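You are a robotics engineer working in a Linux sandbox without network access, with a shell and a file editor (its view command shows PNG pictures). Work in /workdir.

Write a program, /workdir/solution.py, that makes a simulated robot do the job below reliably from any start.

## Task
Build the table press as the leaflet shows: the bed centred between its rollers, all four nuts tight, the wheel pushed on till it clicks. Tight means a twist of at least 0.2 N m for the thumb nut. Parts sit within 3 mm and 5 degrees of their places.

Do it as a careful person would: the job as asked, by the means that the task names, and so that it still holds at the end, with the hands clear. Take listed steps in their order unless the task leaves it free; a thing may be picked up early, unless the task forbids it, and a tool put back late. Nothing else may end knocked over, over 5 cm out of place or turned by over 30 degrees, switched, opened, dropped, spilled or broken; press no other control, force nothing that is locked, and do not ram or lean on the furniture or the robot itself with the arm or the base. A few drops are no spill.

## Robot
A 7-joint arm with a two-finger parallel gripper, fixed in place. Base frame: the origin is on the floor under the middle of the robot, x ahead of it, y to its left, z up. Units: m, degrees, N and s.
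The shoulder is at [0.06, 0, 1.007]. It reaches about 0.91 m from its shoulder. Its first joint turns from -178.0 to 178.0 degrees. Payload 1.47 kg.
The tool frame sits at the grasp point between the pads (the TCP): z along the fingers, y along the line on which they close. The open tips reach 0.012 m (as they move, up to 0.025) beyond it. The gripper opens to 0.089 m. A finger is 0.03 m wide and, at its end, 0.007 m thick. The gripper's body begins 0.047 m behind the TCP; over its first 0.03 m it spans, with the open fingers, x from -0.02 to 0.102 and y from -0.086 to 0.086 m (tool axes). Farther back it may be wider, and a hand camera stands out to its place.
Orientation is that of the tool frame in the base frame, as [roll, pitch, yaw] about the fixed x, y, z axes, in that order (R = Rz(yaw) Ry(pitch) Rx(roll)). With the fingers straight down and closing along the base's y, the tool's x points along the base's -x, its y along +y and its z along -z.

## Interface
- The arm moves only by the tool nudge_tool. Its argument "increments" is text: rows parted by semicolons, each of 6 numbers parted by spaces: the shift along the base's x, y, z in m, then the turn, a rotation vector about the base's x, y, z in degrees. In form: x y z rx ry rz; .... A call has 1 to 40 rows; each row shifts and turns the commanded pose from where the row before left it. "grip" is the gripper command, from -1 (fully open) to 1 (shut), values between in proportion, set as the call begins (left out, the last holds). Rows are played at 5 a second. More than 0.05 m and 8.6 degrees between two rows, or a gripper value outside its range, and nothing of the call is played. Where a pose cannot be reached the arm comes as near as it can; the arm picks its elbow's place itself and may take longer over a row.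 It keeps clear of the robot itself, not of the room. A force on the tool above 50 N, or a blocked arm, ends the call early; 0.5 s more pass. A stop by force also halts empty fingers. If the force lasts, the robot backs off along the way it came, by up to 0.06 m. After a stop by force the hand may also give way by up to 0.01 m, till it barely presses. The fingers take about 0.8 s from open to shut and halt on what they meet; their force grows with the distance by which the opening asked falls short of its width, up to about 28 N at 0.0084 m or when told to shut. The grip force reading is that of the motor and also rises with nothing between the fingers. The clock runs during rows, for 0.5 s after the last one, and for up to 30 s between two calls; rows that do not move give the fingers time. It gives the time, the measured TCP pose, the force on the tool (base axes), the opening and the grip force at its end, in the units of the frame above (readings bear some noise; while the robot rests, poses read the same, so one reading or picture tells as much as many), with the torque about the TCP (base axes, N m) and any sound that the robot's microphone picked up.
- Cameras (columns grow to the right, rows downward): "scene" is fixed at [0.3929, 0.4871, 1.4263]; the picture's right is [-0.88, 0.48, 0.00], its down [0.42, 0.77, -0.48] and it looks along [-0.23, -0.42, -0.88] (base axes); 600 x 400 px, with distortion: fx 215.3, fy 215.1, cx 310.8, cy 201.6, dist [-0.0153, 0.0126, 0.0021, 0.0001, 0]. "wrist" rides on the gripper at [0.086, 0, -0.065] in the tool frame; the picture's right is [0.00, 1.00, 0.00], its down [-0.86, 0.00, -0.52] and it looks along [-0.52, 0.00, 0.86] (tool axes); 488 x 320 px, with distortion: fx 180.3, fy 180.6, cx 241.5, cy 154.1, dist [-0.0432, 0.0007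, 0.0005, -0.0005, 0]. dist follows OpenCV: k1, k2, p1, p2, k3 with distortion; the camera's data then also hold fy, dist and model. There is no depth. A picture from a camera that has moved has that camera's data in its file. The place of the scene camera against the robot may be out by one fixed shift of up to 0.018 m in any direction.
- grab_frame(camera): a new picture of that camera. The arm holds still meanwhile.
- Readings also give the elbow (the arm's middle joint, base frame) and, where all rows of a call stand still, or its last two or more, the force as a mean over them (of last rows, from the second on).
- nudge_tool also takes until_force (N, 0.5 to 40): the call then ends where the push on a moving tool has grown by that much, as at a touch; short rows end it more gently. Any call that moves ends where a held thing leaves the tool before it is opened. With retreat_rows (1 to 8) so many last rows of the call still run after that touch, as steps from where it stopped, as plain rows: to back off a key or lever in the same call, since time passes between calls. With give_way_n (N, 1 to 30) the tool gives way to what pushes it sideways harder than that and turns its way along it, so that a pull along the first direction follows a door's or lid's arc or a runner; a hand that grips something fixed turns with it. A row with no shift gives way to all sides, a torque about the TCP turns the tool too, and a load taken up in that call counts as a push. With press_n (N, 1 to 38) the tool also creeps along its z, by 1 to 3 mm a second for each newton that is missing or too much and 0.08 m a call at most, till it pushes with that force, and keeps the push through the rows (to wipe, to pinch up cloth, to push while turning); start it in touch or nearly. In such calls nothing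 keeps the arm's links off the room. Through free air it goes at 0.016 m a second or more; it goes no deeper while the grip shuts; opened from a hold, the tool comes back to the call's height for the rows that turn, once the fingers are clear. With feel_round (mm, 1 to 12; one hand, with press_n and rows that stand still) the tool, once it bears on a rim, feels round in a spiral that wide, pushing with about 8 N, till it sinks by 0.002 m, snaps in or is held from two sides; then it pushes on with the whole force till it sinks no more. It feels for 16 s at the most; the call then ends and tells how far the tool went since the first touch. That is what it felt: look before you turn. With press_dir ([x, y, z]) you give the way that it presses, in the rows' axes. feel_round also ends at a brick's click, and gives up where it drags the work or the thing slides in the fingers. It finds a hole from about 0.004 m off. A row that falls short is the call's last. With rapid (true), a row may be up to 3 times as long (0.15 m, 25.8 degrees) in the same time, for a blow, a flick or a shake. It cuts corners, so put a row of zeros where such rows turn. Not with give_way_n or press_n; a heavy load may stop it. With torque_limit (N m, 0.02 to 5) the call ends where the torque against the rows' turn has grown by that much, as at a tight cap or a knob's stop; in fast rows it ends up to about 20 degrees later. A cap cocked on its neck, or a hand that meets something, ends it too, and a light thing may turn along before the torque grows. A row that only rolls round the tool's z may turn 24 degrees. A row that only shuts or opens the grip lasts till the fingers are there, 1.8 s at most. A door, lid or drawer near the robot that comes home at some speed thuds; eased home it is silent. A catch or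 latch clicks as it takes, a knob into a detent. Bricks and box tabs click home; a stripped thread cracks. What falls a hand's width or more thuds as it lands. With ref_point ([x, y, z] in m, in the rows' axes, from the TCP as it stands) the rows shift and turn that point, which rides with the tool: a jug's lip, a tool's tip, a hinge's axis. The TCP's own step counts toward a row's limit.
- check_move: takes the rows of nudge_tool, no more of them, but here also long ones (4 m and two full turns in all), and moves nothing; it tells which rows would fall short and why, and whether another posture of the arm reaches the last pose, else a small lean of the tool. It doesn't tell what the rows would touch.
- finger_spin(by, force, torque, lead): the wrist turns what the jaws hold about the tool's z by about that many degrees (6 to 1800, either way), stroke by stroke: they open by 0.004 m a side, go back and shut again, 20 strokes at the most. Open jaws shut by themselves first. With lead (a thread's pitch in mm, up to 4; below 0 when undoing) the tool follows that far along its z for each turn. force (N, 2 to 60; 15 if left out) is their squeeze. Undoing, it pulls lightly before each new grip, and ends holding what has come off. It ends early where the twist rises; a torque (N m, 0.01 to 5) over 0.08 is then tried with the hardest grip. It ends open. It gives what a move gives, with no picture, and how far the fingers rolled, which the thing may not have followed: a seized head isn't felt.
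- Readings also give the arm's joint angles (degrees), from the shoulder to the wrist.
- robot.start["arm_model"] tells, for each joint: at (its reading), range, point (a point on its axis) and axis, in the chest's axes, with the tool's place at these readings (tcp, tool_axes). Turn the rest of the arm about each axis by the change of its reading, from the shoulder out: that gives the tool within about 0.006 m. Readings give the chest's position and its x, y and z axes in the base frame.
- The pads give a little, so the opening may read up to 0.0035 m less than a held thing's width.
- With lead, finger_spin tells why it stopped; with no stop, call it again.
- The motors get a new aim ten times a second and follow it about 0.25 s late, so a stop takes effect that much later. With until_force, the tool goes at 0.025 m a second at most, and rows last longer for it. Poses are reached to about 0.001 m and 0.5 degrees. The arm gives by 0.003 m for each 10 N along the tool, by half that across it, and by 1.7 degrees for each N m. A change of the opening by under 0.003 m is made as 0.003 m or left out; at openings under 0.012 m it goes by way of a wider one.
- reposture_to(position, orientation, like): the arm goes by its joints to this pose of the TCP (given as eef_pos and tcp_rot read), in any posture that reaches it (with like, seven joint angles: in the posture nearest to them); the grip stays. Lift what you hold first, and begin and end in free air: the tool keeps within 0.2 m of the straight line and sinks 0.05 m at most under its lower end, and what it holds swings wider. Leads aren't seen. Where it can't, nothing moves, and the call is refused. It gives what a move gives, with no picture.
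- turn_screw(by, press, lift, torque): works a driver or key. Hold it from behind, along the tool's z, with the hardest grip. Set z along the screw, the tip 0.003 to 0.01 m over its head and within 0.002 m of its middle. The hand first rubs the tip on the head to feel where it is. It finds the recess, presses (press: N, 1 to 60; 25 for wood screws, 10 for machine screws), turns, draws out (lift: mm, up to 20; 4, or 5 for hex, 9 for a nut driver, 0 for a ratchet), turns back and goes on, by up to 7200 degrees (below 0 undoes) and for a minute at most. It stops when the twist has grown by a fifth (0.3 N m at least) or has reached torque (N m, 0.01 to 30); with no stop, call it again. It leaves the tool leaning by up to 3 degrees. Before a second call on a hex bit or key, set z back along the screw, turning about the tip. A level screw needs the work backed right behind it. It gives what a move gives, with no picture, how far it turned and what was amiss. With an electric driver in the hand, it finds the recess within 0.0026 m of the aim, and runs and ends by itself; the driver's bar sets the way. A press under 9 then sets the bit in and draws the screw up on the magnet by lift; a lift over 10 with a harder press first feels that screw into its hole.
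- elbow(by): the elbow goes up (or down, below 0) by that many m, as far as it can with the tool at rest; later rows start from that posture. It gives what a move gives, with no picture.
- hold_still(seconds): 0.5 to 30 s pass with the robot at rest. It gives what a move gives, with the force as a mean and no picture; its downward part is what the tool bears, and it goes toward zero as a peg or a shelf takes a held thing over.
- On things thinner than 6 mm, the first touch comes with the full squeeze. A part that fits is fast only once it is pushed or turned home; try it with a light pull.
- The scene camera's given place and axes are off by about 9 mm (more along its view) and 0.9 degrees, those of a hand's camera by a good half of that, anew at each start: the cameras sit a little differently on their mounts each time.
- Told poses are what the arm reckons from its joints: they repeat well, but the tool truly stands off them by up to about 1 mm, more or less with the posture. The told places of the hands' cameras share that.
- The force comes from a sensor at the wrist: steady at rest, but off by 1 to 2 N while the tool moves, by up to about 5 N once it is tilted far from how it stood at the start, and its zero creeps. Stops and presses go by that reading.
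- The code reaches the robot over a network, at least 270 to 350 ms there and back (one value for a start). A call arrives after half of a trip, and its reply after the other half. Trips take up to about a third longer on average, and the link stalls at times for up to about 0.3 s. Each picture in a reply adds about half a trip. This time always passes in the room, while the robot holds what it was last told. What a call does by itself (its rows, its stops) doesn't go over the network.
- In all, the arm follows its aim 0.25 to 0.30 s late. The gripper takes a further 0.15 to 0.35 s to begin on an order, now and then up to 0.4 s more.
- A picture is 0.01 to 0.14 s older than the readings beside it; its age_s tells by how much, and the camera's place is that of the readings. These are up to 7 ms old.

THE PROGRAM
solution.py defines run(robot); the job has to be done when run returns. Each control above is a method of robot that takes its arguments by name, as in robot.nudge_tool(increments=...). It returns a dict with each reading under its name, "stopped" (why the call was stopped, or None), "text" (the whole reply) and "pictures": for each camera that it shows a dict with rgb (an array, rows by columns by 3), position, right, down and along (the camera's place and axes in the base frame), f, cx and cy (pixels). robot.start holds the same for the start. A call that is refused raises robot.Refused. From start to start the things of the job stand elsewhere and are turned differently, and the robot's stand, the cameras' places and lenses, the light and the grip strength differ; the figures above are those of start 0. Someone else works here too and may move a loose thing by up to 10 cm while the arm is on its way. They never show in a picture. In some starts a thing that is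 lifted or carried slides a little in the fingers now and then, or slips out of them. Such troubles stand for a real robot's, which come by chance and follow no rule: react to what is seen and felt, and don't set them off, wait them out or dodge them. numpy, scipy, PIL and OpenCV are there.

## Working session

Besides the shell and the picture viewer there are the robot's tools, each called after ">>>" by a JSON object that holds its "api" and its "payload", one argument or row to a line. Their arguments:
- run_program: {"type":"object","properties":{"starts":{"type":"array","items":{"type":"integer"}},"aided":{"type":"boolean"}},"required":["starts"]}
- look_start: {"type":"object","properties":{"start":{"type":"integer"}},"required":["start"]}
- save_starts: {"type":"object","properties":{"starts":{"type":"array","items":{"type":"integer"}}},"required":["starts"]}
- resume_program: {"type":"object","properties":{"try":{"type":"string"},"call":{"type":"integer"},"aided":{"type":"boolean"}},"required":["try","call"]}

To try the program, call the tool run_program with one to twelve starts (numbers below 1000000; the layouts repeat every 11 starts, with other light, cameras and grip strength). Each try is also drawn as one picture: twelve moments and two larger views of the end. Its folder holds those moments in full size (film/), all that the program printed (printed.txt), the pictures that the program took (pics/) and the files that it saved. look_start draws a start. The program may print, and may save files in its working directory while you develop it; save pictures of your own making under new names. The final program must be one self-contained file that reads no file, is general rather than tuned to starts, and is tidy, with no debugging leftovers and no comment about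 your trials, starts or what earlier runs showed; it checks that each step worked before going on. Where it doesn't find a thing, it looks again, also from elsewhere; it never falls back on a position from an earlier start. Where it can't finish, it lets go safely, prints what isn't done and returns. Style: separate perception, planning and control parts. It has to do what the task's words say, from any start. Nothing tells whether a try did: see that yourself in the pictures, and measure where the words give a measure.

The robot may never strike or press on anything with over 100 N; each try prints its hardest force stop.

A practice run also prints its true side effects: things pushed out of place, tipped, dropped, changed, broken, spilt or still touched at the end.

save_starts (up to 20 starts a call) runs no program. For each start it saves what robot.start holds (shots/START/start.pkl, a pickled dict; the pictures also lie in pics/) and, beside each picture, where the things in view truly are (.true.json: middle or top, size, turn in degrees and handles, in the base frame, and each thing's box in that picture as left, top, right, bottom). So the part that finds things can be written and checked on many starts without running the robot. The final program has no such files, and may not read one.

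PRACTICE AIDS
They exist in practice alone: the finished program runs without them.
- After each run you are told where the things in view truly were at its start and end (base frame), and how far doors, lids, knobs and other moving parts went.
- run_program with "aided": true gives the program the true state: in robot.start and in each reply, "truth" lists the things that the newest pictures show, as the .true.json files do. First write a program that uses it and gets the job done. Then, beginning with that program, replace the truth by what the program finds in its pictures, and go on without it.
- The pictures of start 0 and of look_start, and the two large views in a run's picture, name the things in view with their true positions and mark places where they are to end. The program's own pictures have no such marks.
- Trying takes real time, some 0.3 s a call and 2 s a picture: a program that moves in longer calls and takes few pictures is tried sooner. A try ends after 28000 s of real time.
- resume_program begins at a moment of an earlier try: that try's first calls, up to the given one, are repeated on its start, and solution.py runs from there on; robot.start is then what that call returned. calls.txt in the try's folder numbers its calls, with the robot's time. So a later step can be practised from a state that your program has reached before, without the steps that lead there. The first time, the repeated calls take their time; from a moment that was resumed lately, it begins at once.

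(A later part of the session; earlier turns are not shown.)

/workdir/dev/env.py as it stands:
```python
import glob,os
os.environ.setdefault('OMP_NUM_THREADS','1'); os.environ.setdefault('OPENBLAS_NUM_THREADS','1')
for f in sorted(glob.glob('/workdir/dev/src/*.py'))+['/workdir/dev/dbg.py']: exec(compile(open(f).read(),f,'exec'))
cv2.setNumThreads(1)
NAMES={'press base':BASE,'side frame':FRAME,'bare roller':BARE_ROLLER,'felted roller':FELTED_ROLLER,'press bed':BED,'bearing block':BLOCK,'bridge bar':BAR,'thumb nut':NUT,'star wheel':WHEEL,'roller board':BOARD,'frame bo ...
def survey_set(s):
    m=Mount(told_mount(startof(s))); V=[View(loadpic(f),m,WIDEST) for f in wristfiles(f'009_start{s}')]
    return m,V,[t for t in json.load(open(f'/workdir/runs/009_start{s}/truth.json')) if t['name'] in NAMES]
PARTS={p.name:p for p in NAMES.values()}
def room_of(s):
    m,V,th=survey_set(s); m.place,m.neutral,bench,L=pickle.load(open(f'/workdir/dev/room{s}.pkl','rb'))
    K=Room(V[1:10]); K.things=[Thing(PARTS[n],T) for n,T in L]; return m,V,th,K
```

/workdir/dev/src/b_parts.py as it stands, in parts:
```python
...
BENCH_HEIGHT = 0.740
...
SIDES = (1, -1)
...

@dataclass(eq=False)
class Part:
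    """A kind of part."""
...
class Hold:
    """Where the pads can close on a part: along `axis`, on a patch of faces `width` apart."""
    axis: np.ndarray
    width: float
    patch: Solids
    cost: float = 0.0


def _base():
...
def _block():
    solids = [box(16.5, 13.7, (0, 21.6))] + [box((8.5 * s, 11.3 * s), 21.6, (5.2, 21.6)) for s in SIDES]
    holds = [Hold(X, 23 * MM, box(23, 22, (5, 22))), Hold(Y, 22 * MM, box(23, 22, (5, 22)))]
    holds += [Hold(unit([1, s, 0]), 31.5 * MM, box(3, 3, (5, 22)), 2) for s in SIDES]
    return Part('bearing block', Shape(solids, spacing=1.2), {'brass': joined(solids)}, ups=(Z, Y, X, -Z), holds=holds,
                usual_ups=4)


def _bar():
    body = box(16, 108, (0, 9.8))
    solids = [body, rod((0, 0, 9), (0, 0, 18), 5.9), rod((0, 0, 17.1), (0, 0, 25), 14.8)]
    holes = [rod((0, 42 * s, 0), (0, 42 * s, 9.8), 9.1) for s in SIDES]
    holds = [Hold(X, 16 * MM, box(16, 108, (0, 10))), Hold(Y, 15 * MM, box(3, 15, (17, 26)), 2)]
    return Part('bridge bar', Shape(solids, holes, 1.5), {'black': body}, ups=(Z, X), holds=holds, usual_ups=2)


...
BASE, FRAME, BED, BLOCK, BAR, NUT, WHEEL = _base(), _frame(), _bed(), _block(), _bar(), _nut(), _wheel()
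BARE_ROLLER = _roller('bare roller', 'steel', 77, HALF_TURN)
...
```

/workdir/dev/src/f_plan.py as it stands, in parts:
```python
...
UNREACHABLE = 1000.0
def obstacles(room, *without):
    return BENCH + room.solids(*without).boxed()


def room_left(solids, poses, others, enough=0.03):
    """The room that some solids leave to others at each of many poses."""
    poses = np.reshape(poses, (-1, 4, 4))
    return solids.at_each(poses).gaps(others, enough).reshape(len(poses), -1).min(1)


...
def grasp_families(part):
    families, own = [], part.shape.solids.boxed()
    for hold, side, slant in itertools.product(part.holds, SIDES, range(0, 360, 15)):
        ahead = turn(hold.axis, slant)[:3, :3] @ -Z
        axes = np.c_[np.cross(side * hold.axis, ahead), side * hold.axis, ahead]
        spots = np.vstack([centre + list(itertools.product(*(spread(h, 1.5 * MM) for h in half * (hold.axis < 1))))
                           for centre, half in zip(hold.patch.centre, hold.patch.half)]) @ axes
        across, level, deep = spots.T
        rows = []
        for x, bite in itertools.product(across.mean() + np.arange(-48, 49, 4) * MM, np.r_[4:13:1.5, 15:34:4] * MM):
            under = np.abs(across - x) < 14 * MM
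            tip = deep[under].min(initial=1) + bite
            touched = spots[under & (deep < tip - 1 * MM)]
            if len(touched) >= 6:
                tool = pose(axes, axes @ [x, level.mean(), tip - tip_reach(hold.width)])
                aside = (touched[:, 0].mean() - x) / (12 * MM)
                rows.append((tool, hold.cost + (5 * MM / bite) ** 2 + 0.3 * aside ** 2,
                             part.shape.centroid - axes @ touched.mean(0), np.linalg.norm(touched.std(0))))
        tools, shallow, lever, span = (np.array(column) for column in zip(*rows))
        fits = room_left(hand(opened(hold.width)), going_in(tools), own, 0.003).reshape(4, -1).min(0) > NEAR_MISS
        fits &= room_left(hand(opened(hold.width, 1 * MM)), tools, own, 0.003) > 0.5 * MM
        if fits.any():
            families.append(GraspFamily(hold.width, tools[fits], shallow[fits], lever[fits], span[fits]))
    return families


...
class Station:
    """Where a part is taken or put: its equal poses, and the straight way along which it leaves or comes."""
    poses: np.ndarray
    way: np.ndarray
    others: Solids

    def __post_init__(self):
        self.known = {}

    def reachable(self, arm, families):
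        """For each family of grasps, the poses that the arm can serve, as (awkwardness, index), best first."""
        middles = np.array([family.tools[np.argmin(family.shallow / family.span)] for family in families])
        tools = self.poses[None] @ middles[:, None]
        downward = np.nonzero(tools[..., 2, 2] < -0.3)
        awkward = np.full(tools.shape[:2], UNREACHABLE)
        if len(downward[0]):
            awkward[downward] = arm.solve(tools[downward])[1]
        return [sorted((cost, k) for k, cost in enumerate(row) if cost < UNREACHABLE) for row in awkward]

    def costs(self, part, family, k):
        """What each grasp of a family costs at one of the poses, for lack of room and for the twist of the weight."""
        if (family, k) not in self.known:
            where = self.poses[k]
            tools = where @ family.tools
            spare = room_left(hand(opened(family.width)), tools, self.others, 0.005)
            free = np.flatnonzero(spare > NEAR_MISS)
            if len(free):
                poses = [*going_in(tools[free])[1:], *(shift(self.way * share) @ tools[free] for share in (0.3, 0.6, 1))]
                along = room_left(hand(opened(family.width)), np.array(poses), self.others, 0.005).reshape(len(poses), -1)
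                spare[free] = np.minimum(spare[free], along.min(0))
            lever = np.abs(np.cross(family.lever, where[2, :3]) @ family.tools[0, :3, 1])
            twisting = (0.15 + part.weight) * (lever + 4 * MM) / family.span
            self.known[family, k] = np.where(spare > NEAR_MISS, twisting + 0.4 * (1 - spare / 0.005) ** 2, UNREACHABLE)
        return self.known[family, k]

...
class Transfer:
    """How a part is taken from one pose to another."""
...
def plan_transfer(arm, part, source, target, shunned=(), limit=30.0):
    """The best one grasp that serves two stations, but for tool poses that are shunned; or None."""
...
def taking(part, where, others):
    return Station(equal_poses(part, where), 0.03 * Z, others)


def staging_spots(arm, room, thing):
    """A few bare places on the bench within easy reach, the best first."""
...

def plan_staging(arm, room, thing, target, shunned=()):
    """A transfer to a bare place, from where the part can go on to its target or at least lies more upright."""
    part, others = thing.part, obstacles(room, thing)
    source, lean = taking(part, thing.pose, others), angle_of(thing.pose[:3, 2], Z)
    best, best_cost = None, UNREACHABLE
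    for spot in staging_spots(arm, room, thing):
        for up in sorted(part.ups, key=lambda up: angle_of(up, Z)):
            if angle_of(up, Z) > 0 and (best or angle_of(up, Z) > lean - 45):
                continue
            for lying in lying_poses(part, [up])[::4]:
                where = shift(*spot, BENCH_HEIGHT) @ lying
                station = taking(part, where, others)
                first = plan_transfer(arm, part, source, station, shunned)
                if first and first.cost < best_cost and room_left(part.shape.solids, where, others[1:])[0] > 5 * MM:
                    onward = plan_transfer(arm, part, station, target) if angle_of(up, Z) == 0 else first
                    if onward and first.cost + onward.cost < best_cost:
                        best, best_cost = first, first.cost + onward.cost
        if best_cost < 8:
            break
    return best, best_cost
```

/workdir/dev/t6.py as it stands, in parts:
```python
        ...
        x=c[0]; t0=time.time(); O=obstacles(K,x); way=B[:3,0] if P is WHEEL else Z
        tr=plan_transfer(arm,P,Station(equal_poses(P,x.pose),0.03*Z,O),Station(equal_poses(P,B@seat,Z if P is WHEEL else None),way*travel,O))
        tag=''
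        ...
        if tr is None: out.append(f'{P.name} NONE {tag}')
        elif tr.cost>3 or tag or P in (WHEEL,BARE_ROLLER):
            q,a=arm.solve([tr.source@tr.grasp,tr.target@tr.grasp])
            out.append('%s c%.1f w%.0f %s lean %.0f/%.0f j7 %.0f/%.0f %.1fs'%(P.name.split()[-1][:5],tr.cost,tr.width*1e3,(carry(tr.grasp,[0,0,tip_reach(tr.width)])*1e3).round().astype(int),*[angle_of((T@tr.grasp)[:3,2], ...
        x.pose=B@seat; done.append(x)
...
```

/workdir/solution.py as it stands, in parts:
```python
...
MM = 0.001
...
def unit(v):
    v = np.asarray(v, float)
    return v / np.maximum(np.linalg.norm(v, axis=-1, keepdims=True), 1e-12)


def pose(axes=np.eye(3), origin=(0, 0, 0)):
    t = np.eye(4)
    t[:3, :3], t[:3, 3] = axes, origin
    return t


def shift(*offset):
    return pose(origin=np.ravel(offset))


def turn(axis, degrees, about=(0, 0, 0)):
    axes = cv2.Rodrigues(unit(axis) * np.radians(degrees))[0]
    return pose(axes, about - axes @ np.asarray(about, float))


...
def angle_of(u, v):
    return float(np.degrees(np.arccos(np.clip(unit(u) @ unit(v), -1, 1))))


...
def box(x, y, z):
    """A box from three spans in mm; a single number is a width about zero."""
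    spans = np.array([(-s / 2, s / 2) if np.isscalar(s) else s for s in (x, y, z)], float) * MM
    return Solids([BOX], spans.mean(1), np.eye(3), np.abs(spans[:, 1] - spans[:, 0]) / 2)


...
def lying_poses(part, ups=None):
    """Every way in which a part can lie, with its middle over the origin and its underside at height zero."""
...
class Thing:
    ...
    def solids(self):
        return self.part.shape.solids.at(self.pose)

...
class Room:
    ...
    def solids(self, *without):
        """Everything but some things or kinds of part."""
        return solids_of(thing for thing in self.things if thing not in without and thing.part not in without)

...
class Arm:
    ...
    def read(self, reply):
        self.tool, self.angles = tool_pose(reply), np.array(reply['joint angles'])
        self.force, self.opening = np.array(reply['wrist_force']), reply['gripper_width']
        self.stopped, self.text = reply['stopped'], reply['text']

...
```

```bash
cd /workdir/dev && ls -la --time-style=full-iso ../runs/012_start8/{solution.py,r.pkl,film.png} ../runs/012_start8/pics/000_wrist.png
python3 - <<'E'
import re
s=open('src/b_parts.py').read()
s=s.replace("""    holds += [Hold(unit([1, s, 0]), 31.5 * MM, box(3, 3, (5, 22)), 2) for s in SIDES]
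""","""    for yaw in (15, 30, 45, 60, 75, -15, -30, -45, -60, -75):
        axis = turn(Z, yaw)[:3, 0]
        holds.append(Hold(axis, np.abs(axis) @ [23, 22, 0] * MM, box(3, 3, (5, 22)), 2, exact=False))
""")
s=s.replace("""    cost: float = 0.0
""","""    cost: float = 0.0
    exact: bool = True              # or else the part may swivel as the pads close
""")
s=s.replace("""box(3, 15, (17, 26)), 2)]""","""box(3, 15, (17, 26)), 2),
             Hold(Z, 26 * MM, box(11, 11, (0, 26)), exact=False)]""")
open('src/b_parts.py','w').write(s)

s=open('src/f_plan.py').read()
s=s.replace("""    width: float
    tools: np.ndarray
    shallow""","""    hold: Hold
    tools: np.ndarray
    shallow""")
s=s.replace("GraspFamily(hold.width,","GraspFamily(hold,").replace("family.width","family.hold.width")
s=s.replace("ahead = turn(hold.axis, slant)[:3, :3] @ -Z","ahead = turn(hold.axis, slant)[:3, :3] @ (X if hold.axis[2] else -Z)")
s=s.replace("np.arange(-48, 49, 4) * MM, np.r_[4:13:1.5, 15:34:4] * MM","ASIDE, BITES").replace("""@dataclass(eq=False)
class GraspFamily""","""ASIDE = np.r_[-48:-15:6, -12:13:3, 18:49:6] * MM        # places of the pads' middle beside that of a patch
BITES = np.r_[4:13:1.5, 15:34:4] * MM                   # and depths of their tips


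@dataclass(eq=False)
class GraspFamily""")
s=s.replace("""    others: Solids

    def __post_init__(self):
        self.known = {}

    def reachable(self, arm, families):
        \"\"\"For each family of grasps, the poses that the arm can serve, as (awkwardness, index), best first.\"\"\"
""","""    others: Solids
    exact: bool = False

    def __post_init__(self):
        self.known, self.served = {}, None

    def reachable(self, arm, families):
        \"\"\"For each family of grasps, the poses that the arm can serve, as (awkwardness, index), best first.\"\"\"
        if self.served is not None:
            return self.served
""")
s=s.replace("""        downward = np.nonzero(tools[..., 2, 2] < -0.3)
""","""        allowed = np.array([family.hold.exact or not self.exact for family in families])
        downward = np.nonzero((tools[..., 2, 2] < -0.3) & allowed[:, None])
""")
s=s.replace("""        return [sorted((cost, k) for k, cost in enumerate(row) if cost < UNREACHABLE) for row in awkward]
""","""        self.served = [sorted((cost, k) for k, cost in enumerate(row) if cost < UNREACHABLE) for row in awkward]
        return self.served
""")
s=s.replace("""    cost: float
    width: float
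    grasp""","""    cost: float
    hold: Hold
    grasp""").replace("Transfer(costs[k], family.hold.width,","Transfer(costs[k], family.hold,")
a=s.index("def plan_staging")
s=s[:a]+'''def plan_staging(arm, room, thing, target, shunned=()):
    """The first of two or three transfers by which a part reaches its target over a bare place, and their cost."""
    part, others = thing.part, obstacles(room, thing)
    source, best = taking(part, thing.pose, others), (None, UNREACHABLE)

    def stations(spot, ups):
        poses = [shift(*spot, BENCH_HEIGHT) @ lying for lying in lying_poses(part, ups)[::4]]
        spare = room_left(part.shape.solids, np.array(poses), room.solids(thing))
        return [taking(part, where, others) for where, gap in zip(poses, spare) if gap > 5 * MM]

    def cheapest(start, middles, onward, avoid=()):
        firsts = [(plan_transfer(arm, part, start, middle, avoid), middle) for middle in middles]
        found = (None, UNREACHABLE)
        for first, middle in sorted((pair for pair in firsts if pair[0]), key=lambda pair: pair[0].cost):
            if first.cost + 3 < found[1]:
                found = min(found, (first, first.cost + onward(middle)), key=lambda pair: pair[1])
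        return found

    def home(station):
        transfer = plan_transfer(arm, part, station, target)
        return transfer.cost if transfer else UNREACHABLE

    for spot in staging_spots(arm, room, thing):
        upright = stations(spot, [Z])
        found = cheapest(source, upright, home, shunned)
        if found[1] > 10 and angle_of(thing.pose[:3, 2], Z) > 45:
            sideways = stations(spot, [up for up in part.ups if up[2] == 0])
            found = min(found, cheapest(source, sideways, lambda station: 2 + cheapest(station, upright, home)[1], shunned),
                        key=lambda pair: pair[1])
        best = min(best, found, key=lambda pair: pair[1])
        if best[1] < 12:
            break
    return best
'''
open('src/f_plan.py','w').write(s)
s=open('t6.py').read()
s=s.replace("way*travel,O)","way*travel,O,True)").replace("tr.width","tr.hold.width").replace("(WHEEL,BARE_ROLLER)","(WHEEL,)")
open('t6.py','w').write(s)
E
(python3 t6.py 2 3 4 5 > /tmp/l1.txt 2>&1 &  python3 t6.py 7 8 9 10 > /tmp/l2.txt 2>&1; wait; cat /tmp/l1.txt /tmp/l2.txt)
```

```text
-rw-r--r-- 1 agent agent  1382412 1970-01-01 00:00:00.000000000 +0000 ../runs/012_start8/film.png
-rw-r--r-- 1 agent agent   224622 1970-01-01 00:00:00.000000000 +0000 ../runs/012_start8/pics/000_wrist.png
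-rw-r--r-- 1 agent agent 13624060 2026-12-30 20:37:15.738300249 +0000 ../runs/012_start8/r.pkl
-rw-r--r-- 1 agent agent    64071 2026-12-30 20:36:35.004948947 +0000 ../runs/012_start8/solution.py
2 frame c4.9 w46 [10 31 86] lean 30/30 j7 -11/-119 2.0s
   block c1.0 w23 [ 0 -2 17] lean 15/15 j7 69/-60 13.8s[direct None r=0.68 up=[0. 1. 0.]] staged 8.9 at [0.41 0.24]
   bearing block NONE [direct None r=0.86 up=[0. 0. 1.]] staged 1000.0 at None
   bar c3.1 w15 [ 0  0 14] lean 6/0 j7 -96/86 0.2s
   wheel c3.4 w28 [-10   0  16] lean 45/47 j7 107/-36 1.7s
3 block c0.6 w22 [ 0  0 11] lean 0/0 j7 70/-56 2.1s[direct None r=0.59 up=[0. 0. 1.]] staged 1.2 at [0.02 0.55]
   bar c1.4 w26 [ 1 -7 13] lean 15/15 j7 8/2 8.5s[direct None r=0.42 up=[ 1. -0.  0.]] staged 12.4 at [0.02 0.59]
   star wheel NONE [direct None r=0.72 up=[0. 0. 1.]] staged 1000.0 at None
4 block c7.1 w31 [-4  7 14] lean 45/45 j7 -73/-149 1.6s[direct None r=0.83 up=[0. 0. 1.]] staged 8.3 at [0.4  0.21]
   bar c3.4 w15 [-3  0 14] lean 13/0 j7 -83/-20 0.7s
   wheel c5.2 w28 [-10   0  16] lean 45/60 j7 114/84 0.4s
5 frame c4.6 w16 [  0 -14  85] lean 53/60 j7 -86/52 0.1s
   block c1.0 w22 [-1  0  9] lean 15/15 j7 -19/105 2.0s[direct None r=0.76 up=[0. 0. 1.]] staged 1.6 at [ 0.64 -0.06]
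   wheel c6.4 w28 [12  0 14] lean 45/60 j7 118/-81 2.2s[direct 6.4 r=0.67 up=[0. 0. 1.]] staged 6.9 at [0.27 0.34]
7 frame c5.2 w46 [ 2 31 82] lean 31/30 j7 -56/94 3.8s[direct 8.4 r=0.84 up=[0. 0. 1.]] staged 5.6 at [ 0.65 -0.08]
   bar c2.0 w26 [ 7 12 13] lean 4/0 j7 113/-8 8.8s[direct None r=0.33 up=[ 1.  -0.   0.1]] staged 12.9 at [ 0.64 -0.07]
   star wheel NONE [direct None r=0.61 up=[0. 0. 1.]] staged 1000.0 at None
8 block c5.0 w32 [ 8  8 11] lean 30/30 j7 -18/133 1.3s[direct None r=0.82 up=[0. 0. 1.]] staged 6.0 at [0.41 0.24]
   wheel c5.7 w28 [ 0 12 17] lean 60/41 j7 122/105 0.2s
9 block c5.3 w23 [ 0  2 22] lean 30/60 j7 124/-40 0.3s
   wheel c5.0 w28 [  0 -12  17] lean 60/41 j7 126/-101 0.3s
10 block c2.1 w22 [-9  0 10] lean 30/30 j7 -38/-127 2.3s[direct None r=0.79 up=[0. 0. 1.]] staged 2.8 at [0.   0.51]
   wheel c3.5 w28 [ 0 10 16] lean 45/45 j7 115/41 0.5s
```

```bash
cd /workdir/dev; ls -la . src; cat build.sh; wc -l src/*.py; cat src/a_geometry.py
```

```text
.:
total 2156
drwxr-xr-x 3 agent agent    4096 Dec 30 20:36 .
drwxr-xr-x 8 agent agent    4096 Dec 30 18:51 ..
-rwxr-xr-x 1 agent agent     229 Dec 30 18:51 build.sh
-rw-r--r-- 1 agent agent    1459 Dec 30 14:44 cam0.py
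-rw-r--r-- 1 agent agent 1992998 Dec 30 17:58 col.pkl
-rw-r--r-- 1 agent agent    2106 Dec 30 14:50 col0.py
-rw-r--r-- 1 agent agent     799 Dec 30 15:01 crop.py
-rw-r--r-- 1 agent agent    1606 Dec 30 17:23 dbg.py
-rw-r--r-- 1 agent agent     976 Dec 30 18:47 env.py
-rw-r--r-- 1 agent agent    1191 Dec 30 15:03 ex1.py
-rw-r--r-- 1 agent agent    1080 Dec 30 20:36 ex2.py
-rw-r--r-- 1 agent agent     166 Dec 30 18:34 ims.py
-rw-r--r-- 1 agent agent    1409 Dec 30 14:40 kin0.py
-rw-r--r-- 1 agent agent    3607 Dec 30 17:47 lab0.pkl
-rw-r--r-- 1 agent agent    3607 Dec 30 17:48 lab1.pkl
-rw-r--r-- 1 agent agent    3607 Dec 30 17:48 lab10.pkl
-rw-r--r-- 1 agent agent    3607 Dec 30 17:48 lab2.pkl
-rw-r--r-- 1 agent agent    3607 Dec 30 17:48 lab3.pkl
-rw-r--r-- 1 agent agent    3607 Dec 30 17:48 lab4.pkl
-rw-r--r-- 1 agent agent    3607 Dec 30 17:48 lab5.pkl
-rw-r--r-- 1 agent agent    3607 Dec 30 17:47 lab6.pkl
-rw-r--r-- 1 agent agent    3607 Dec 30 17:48 lab7.pkl
-rw-r--r-- 1 agent agent    3607 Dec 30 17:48 lab8.pkl
-rw-r--r-- 1 agent agent    3607 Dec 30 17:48 lab9.pkl
-rw-r--r-- 1 agent agent    1572 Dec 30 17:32 label.py
-rw-r--r-- 1 agent agent    1948 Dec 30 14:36 lib0.py
-rw-r--r-- 1 agent agent    3136 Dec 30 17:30 meas.pkl
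-rw-r--r-- 1 agent agent    3738 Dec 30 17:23 measure.py
-rw-r--r-- 1 agent agent    1683 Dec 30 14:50 mkviews.py
-rw-r--r-- 1 agent agent    3593 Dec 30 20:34 room0.pkl
-rw-r--r-- 1 agent agent    3657 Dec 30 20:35 room1.pkl
-rw-r--r-- 1 agent agent    3673 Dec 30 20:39 room10.pkl
-rw-r--r-- 1 agent agent    3611 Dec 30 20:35 room2.pkl
-rw-r--r-- 1 agent agent    3641 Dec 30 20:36 room3.pkl
-rw-r--r-- 1 agent agent    3593 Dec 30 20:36 room4.pkl
-rw-r--r-- 1 agent agent    3609 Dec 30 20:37 room5.pkl
-rw-r--r-- 1 agent agent    3633 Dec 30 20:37 room6.pkl
-rw-r--r-- 1 agent agent    3633 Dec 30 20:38 room7.pkl
-rw-r--r-- 1 agent agent    3609 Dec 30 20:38 room8.pkl
-rw-r--r-- 1 agent agent    3609 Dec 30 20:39 room9.pkl
-rw-r--r-- 1 agent agent    2099 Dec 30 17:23 shapes_fit.py
-rw-r--r-- 1 agent agent     643 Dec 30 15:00 sheet.py
drwxr-xr-x 2 agent agent    4096 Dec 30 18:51 src
-rw-r--r-- 1 agent agent     149 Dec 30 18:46 t1.py
-rw-r--r-- 1 agent agent    2440 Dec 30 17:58 t2.py
-rw-r--r-- 1 agent agent     905 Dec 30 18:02 t3.py
-rw-r--r-- 1 agent agent    1952 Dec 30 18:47 t4.py
-rw-r--r-- 1 agent agent     765 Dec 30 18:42 t5.py
-rw-r--r-- 1 agent agent    2369 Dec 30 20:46 t6.py
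-rw-r--r-- 1 agent agent     959 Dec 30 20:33 t7.py
-rw-r--r-- 1 agent agent    2505 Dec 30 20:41 t8.py
-rw-r--r-- 1 agent agent    4561 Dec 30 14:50 views.py

src:
total 84
drwxr-xr-x 2 agent agent  4096 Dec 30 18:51 .
drwxr-xr-x 3 agent agent  4096 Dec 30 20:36 ..
-rw-r--r-- 1 agent agent 12583 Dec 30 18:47 a_geometry.py
-rw-r--r-- 1 agent agent  6640 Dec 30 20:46 b_parts.py
-rw-r--r-- 1 agent agent  7477 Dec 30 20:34 c_camera.py
-rw-r--r-- 1 agent agent  9053 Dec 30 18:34 d_fit.py
-rw-r--r-- 1 agent agent  7065 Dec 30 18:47 e_find.py
-rw-r--r-- 1 agent agent 19116 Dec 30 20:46 f_plan.py
-rw-r--r-- 1 agent agent  2415 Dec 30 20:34 g_control.py
#!/bin/bash
# build.sh [extra files]: concatenates the sources (and dev extras) into solution.py
cd /workdir/dev; cat src/*.py "$@" > /workdir/solution.py; python3 -m py_compile /workdir/solution.py && wc -l /workdir/solution.py
  294 src/a_geometry.py
  148 src/b_parts.py
  145 src/c_camera.py
  175 src/d_fit.py
  150 src/e_find.py
  363 src/f_plan.py
   57 src/g_control.py
 1332 total
"""Builds the table press of the leaflet with a 7-joint arm and its wrist camera.

Layout of this file:
  1. geometry   - poses, solids and the shapes of the parts and of the hand
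  2. perception - pictures in, poses out
  3. planning   - poses in, grasps and paths out
  4. control    - the only code that moves the robot
  5. the job    - the leaflet's steps, each one checked

Lengths are in metres, angles in degrees, poses are 4 x 4 matrices.
"""
import functools
import itertools
from dataclasses import dataclass, field

import cv2
import numpy as np
from scipy.spatial.transform import Rotation

# =============================================================================
# 1. Geometry
# =============================================================================

MM = 0.001
X, Y, Z = np.eye(3)


def unit(v):
    v = np.asarray(v, float)
    return v / np.maximum(np.linalg.norm(v, axis=-1, keepdims=True), 1e-12)


def pose(axes=np.eye(3), origin=(0, 0, 0)):
    t = np.eye(4)
    t[:3, :3], t[:3, 3] = axes, origin
    return t


def shift(*offset):
    return pose(origin=np.ravel(offset))


def turn(axis, degrees, about=(0, 0, 0)):
    axes = cv2.Rodrigues(unit(axis) * np.radians(degrees))[0]
    return pose(axes, about - axes @ np.asarray(about, float))


def inverse(t):
    return pose(t[:3, :3].T, -t[:3, :3].T @ t[:3, 3])


def carry(t, points):
    return np.asarray(points) @ t[:3, :3].T + t[:3, 3]


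def rotation_vector(axes):
    return Rotation.from_matrix(axes[:3, :3]).as_rotvec()


def twist(step, about=(0, 0, 0)):
    """The motion that shifts by step[:3] and turns by step[3:] (radians) about a point."""
    return shift(step[:3]) @ turn(step[3:], np.degrees(np.linalg.norm(step[3:])), about)


def distance(a, b):
    return float(np.linalg.norm(a[:3, 3] - b[:3, 3]))


def angle(a, b):
    return float(np.degrees(np.linalg.norm(rotation_vector(a[:3, :3].T @ b[:3, :3]))))


def angle_of(u, v):
    return float(np.degrees(np.arccos(np.clip(unit(u) @ unit(v), -1, 1))))


def aligning(u, v, about=(0, 0, 0)):
    """The least turn that takes the direction u to v."""
    axis = np.cross(u, v)
    if np.linalg.norm(axis) < 1e-9:
        axis = np.cross(u, X if abs(unit(u)[0]) < 0.9 else Y)
    return turn(axis, angle_of(u, v), about)


def blend(a, b, share):
    axes = cv2.Rodrigues(share * rotation_vector(b[:3, :3] @ a[:3, :3].T))[0] @ a[:3, :3]
    return pose(axes, a[:3, 3] + share * (b[:3, 3] - a[:3, 3]))


def heading(v):
    return float(np.degrees(np.arctan2(v[1], v[0])))


def wrap(degrees):
    return (degrees + 180) % 360 - 180


BOX, ROD, BALL = range(3)


class Solids:
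    """A set of boxes, rods (along their own z) and balls."""

    def __init__(self, kind=(), centre=(), axes=(), half=()):
        self.kind = np.array(kind, int)
        self.centre = np.reshape(centre, (-1, 3))
        self.axes = np.reshape(axes, (-1, 3, 3))
        self.half = np.reshape(half, (-1, 3))

    def __len__(self):
        return len(self.kind)

    def __getitem__(self, which):
        return Solids(self.kind[which], self.centre[which], self.axes[which], self.half[which])

    def __add__(self, other):
        return joined([self, other])

    def at(self, t):
        return Solids(self.kind, carry(t, self.centre), t[:3, :3] @ self.axes, self.half)

    def at_each(self, poses):
        centres = np.einsum('pij,sj->psi', poses[:, :3, :3], self.centre) + poses[:, None, :3, 3]
        count = len(poses)
        return Solids(np.tile(self.kind, count), centres, poses[:, None, :3, :3] @ self.axes, np.tile(self.half, (count, 1)))

    def boxed(self):
        """The same solids with each thick rod as the four slabs of an octagon."""
        thick = (self.kind == ROD) & (self.half[:, 0] > 9 * MM)
        rods = self[thick]
        return self[~thick] + joined(
            Solids(rods.kind * 0, rods.centre, rods.axes @ turn(Z, a)[:3, :3], rods.half * [1, 0.415, 1])
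            for a in (0, 45, 90, 135))

    def grown(self, by):
        return Solids(self.kind, self.centre, self.axes, self.half + by)

    def extent(self, direction):
        """How far the solids reach along a direction."""
        d = direction @ self.axes
        boxes = (np.abs(d) * self.half).sum(1)
        rods = np.hypot(d[:, 0], d[:, 1]) * self.half[:, 0] + np.abs(d[:, 2]) * self.half[:, 2]
        return float((self.centre @ direction + np.choose(self.kind, [boxes, rods, self.half[:, 0]])).max())

    def cross(self, starts, ends):
        """Which segments (rows) pass through which solids (columns)."""
        ways, centres = ends - starts, self.centre.T
        ahead = ways @ centres - (ways * starts).sum(1)[:, None]
        length = (ways * ways).sum(1)[:, None] + 1e-30
        share = np.clip(ahead / length, 0, 1)
        apart = (starts * starts).sum(1)[:, None] - 2 * starts @ centres + (centres * centres).sum(0)
        crossed = apart - share * (2 * ahead - share * length) < (self.half * self.half).sum(1)
        i, j = np.nonzero(crossed)
        axes, half, kind = self.axes[j], self.half[j].T, self.kind[j]
        o, d = (np.einsum('ni,nij->jn', v, axes) for v in (starts[i] - self.centre[j], ways[i]))
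        d = np.where(np.abs(d) < 1e-12, 1e-12, d)
        a, b = (-half - o) / d, (half - o) / d
        enter, leave = np.minimum(a, b).max(0, initial=0), np.maximum(a, b).min(0, initial=1)
        curved = np.array([kind != BOX, kind != BOX, kind == BALL])
        dd, od, oo = ((u * v * curved).sum(0) for u, v in ((d, d), (o, d), (o, o)))
        span = np.sqrt(np.maximum(od ** 2 - dd * (oo - half[0] ** 2), 0))
        within = np.maximum(enter * dd, -od - span) < np.minimum(leave * dd, -od + span)
        crossed[i, j] = np.where(kind == BOX, enter < leave, within)
        return crossed

    def hide(self, points, eye):
        """Which points can't be seen from the eye."""
        return self.cross(points, eye).any(1)

    def contain(self, points):
        return self.cross(points, points + 1e-7).any(1)

    def gaps(self, other, enough=0.03):
        """For each solid, the room (up to `enough`) that its box leaves to the other boxes."""
        local = (self.centre @ np.hstack([*other.axes, np.zeros((3, 0))])).reshape(len(self), -1, 3)
        outside = np.maximum(np.abs(local - np.einsum('bi,bij->bj', other.centre, other.axes)) - other.half, 0)
        near = (np.linalg.norm(self.half, axis=1) + enough) ** 2
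        i, j = np.nonzero(np.einsum('abj,abj->ab', outside, outside) < near[:, None])
        r = np.swapaxes(self.axes[i], 1, 2) @ other.axes[j]
        t = np.einsum('nji,nj->ni', self.axes[i], other.centre[j] - self.centre[i])
        q, a, b = np.abs(r), self.half[i], other.half[j]
        own_faces = np.abs(t) - a - np.einsum('nik,nk->ni', q, b)
        other_faces = np.abs(np.einsum('ni,nik->nk', t, r)) - b - np.einsum('nik,ni->nk', q, a)
        u, v = [1, 2, 0], [2, 0, 1]
        edges = (np.abs(t[:, v, None] * r[:, u] - t[:, u, None] * r[:, v])
                 - a[:, u, None] * q[:, v] - a[:, v, None] * q[:, u]
                 - b[:, None, u] * q[:, :, v] - b[:, None, v] * q[:, :, u])
        sine = np.sqrt(np.maximum(1 - r * r, 0))
        edges = np.where(sine > 0.01, edges / np.maximum(sine, 0.01), -1).reshape(-1, 9)
        room = np.full(len(self), float(enough))
        np.minimum.at(room, i, np.hstack([own_faces, other_faces, edges]).max(1))
        return room


def joined(sets):
    sets = [Solids(), *sets]
    return Solids(*(np.concatenate([getattr(s, name) for s in sets]) for name in ('kind', 'centre', 'axes', 'half')))


def box(x, y, z):
    """A box from three spans in mm; a single number is a width about zero."""
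    spans = np.array([(-s / 2, s / 2) if np.isscalar(s) else s for s in (x, y, z)], float) * MM
    return Solids([BOX], spans.mean(1), np.eye(3), np.abs(spans[:, 1] - spans[:, 0]) / 2)


def rod(start, end, diameter):
    """A rod between two points, in mm."""
    start, end = np.array(start) * MM, np.array(end) * MM
    half = [diameter * MM / 2, diameter * MM / 2, np.linalg.norm(end - start) / 2]
    return Solids([ROD], (start + end) / 2, aligning(Z, end - start)[:3, :3], half)


def ball(centre, diameter):
    return Solids([BALL], np.array(centre) * MM, np.eye(3), [diameter * MM / 2] * 3)


def spread(half, spacing):
    """Evenly spread places from -half to half, without the ends."""
    count = max(1, int(2 * half / spacing + 0.37))
    return ((np.arange(count) + 0.5) / count * 2 - 1) * half


def ring(radius, spacing):
    a = spread(np.pi, min(spacing / radius, 0.5))
    return np.c_[np.cos(a), np.sin(a), 0 * a]


class Shape:
    """Solids with holes, and the lines along which a picture of them shows edges."""

    def __init__(self, solids, holes=(), spacing=2):
        self.solids, self.holes, self.spacing = joined(solids), joined(holes), spacing * MM
        edges = [self._creases(self.solids[[i]]) for i in range(len(self.solids))]
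        edges += [self._creases(self.holes[[i]], hollow=True) for i in range(len(self.holes))]
        points, one, other = np.concatenate(edges, axis=1)
        seam = (self.solids.contain(points + (one - other) * 0.1 * MM)
                | self.solids.contain(points + (other - one) * 0.1 * MM))
        seam &= ~self.holes.grown(0.2 * MM).contain(points)
        self.creases = points[~seam], one[~seam], other[~seam]
        low, high = (s * np.array([self.solids.extent(s * a) for a in (X, Y, Z)]) for s in (-1, 1))
        self.middle, self.radius = (low + high) / 2, np.linalg.norm(high - low) / 2
        self.centroid = np.average(self.solids.centre, axis=0, weights=self.solids.half.prod(1))

    def _creases(self, solid, hollow=False):
        """Points on a solid's sharp edges, with the normals of the two faces that meet there."""
        half, rows = solid.half[0], [np.zeros((3, 0, 3))]
        if solid.kind[0] == BOX:
            for k, s, t in itertools.product(range(3), (-1, 1), (-1, 1)):
                along, one, other = np.roll(np.eye(3), -k, axis=0) * [[1], [s], [t]]
                points = np.outer(spread(half[k], self.spacing), along) + (one + other) * half
                rows.append(np.broadcast_arrays(points, one, other))
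        elif solid.kind[0] == ROD:
            out = ring(half[0], self.spacing)
            for end in (Z, -Z):
                rows.append(np.broadcast_arrays((out + end) * half, end, end if hollow else out))
        creases = np.concatenate(rows, axis=1) @ solid.axes[0].T
        creases[0] += solid.centre[0]
        return creases

    def lines(self, eye):
        """Edge points as seen from an eye: places, directions, which face the eye, which are outline."""
        points, one, other = self.creases
        sight = unit(eye - points)
        a, b = (one * sight).sum(1), (other * sight).sum(1)
        along = np.cross(one, other)
        flat = np.linalg.norm(along, axis=1) < 0.5
        if flat.any():
            nearest = np.linalg.norm(points[flat, None] - self.holes.centre, axis=-1).argmin(1)
            along[flat] = unit(np.cross(one[flat], points[flat] - self.holes.centre[nearest]))
        rows = [(points, along, np.maximum(a, b) > 0.05, (np.minimum(a, b) < 0) | flat)]
        for kind, centre, axes, half in zip(*vars(self.solids).values()):
            if kind == BOX:
                continue
            axis, to_eye = axes[:, 2], eye - centre
            if kind == ROD:
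                to_eye = to_eye - axis * (to_eye @ axis)
            lean = min(half[0] / max(np.linalg.norm(to_eye), 1e-9), 1)
            if kind == ROD:
                steps = spread(half[2], self.spacing)
                sides = np.outer(np.repeat([1, -1], len(steps)), unit(np.cross(axis, to_eye)))
                middle, along = centre + np.outer(np.tile(steps, 2), axis), np.broadcast_to(axis, sides.shape)
            else:
                sides = ring(half[0], self.spacing) @ aligning(Z, to_eye)[:3, :3].T
                middle, along = centre, unit(np.cross(to_eye, sides))
            points = middle + half[0] * (lean * unit(to_eye) + np.sqrt(1 - lean ** 2) * sides)
            rows.append((points, along, np.full(len(points), lean < 1), np.ones(len(points), bool)))
        return tuple(np.concatenate(column) for column in zip(*rows))

    def seen_lines(self, eye):
        points, along, facing, outline = self.lines(eye)
        seen = np.flatnonzero(facing)
        lifted = points[seen] + unit(eye - points[seen]) * 0.3 * MM
        seen = seen[~self.solids.grown(-0.1 * MM).hide(lifted, eye)]
        return points[seen], along[seen], outline[seen], seen
```

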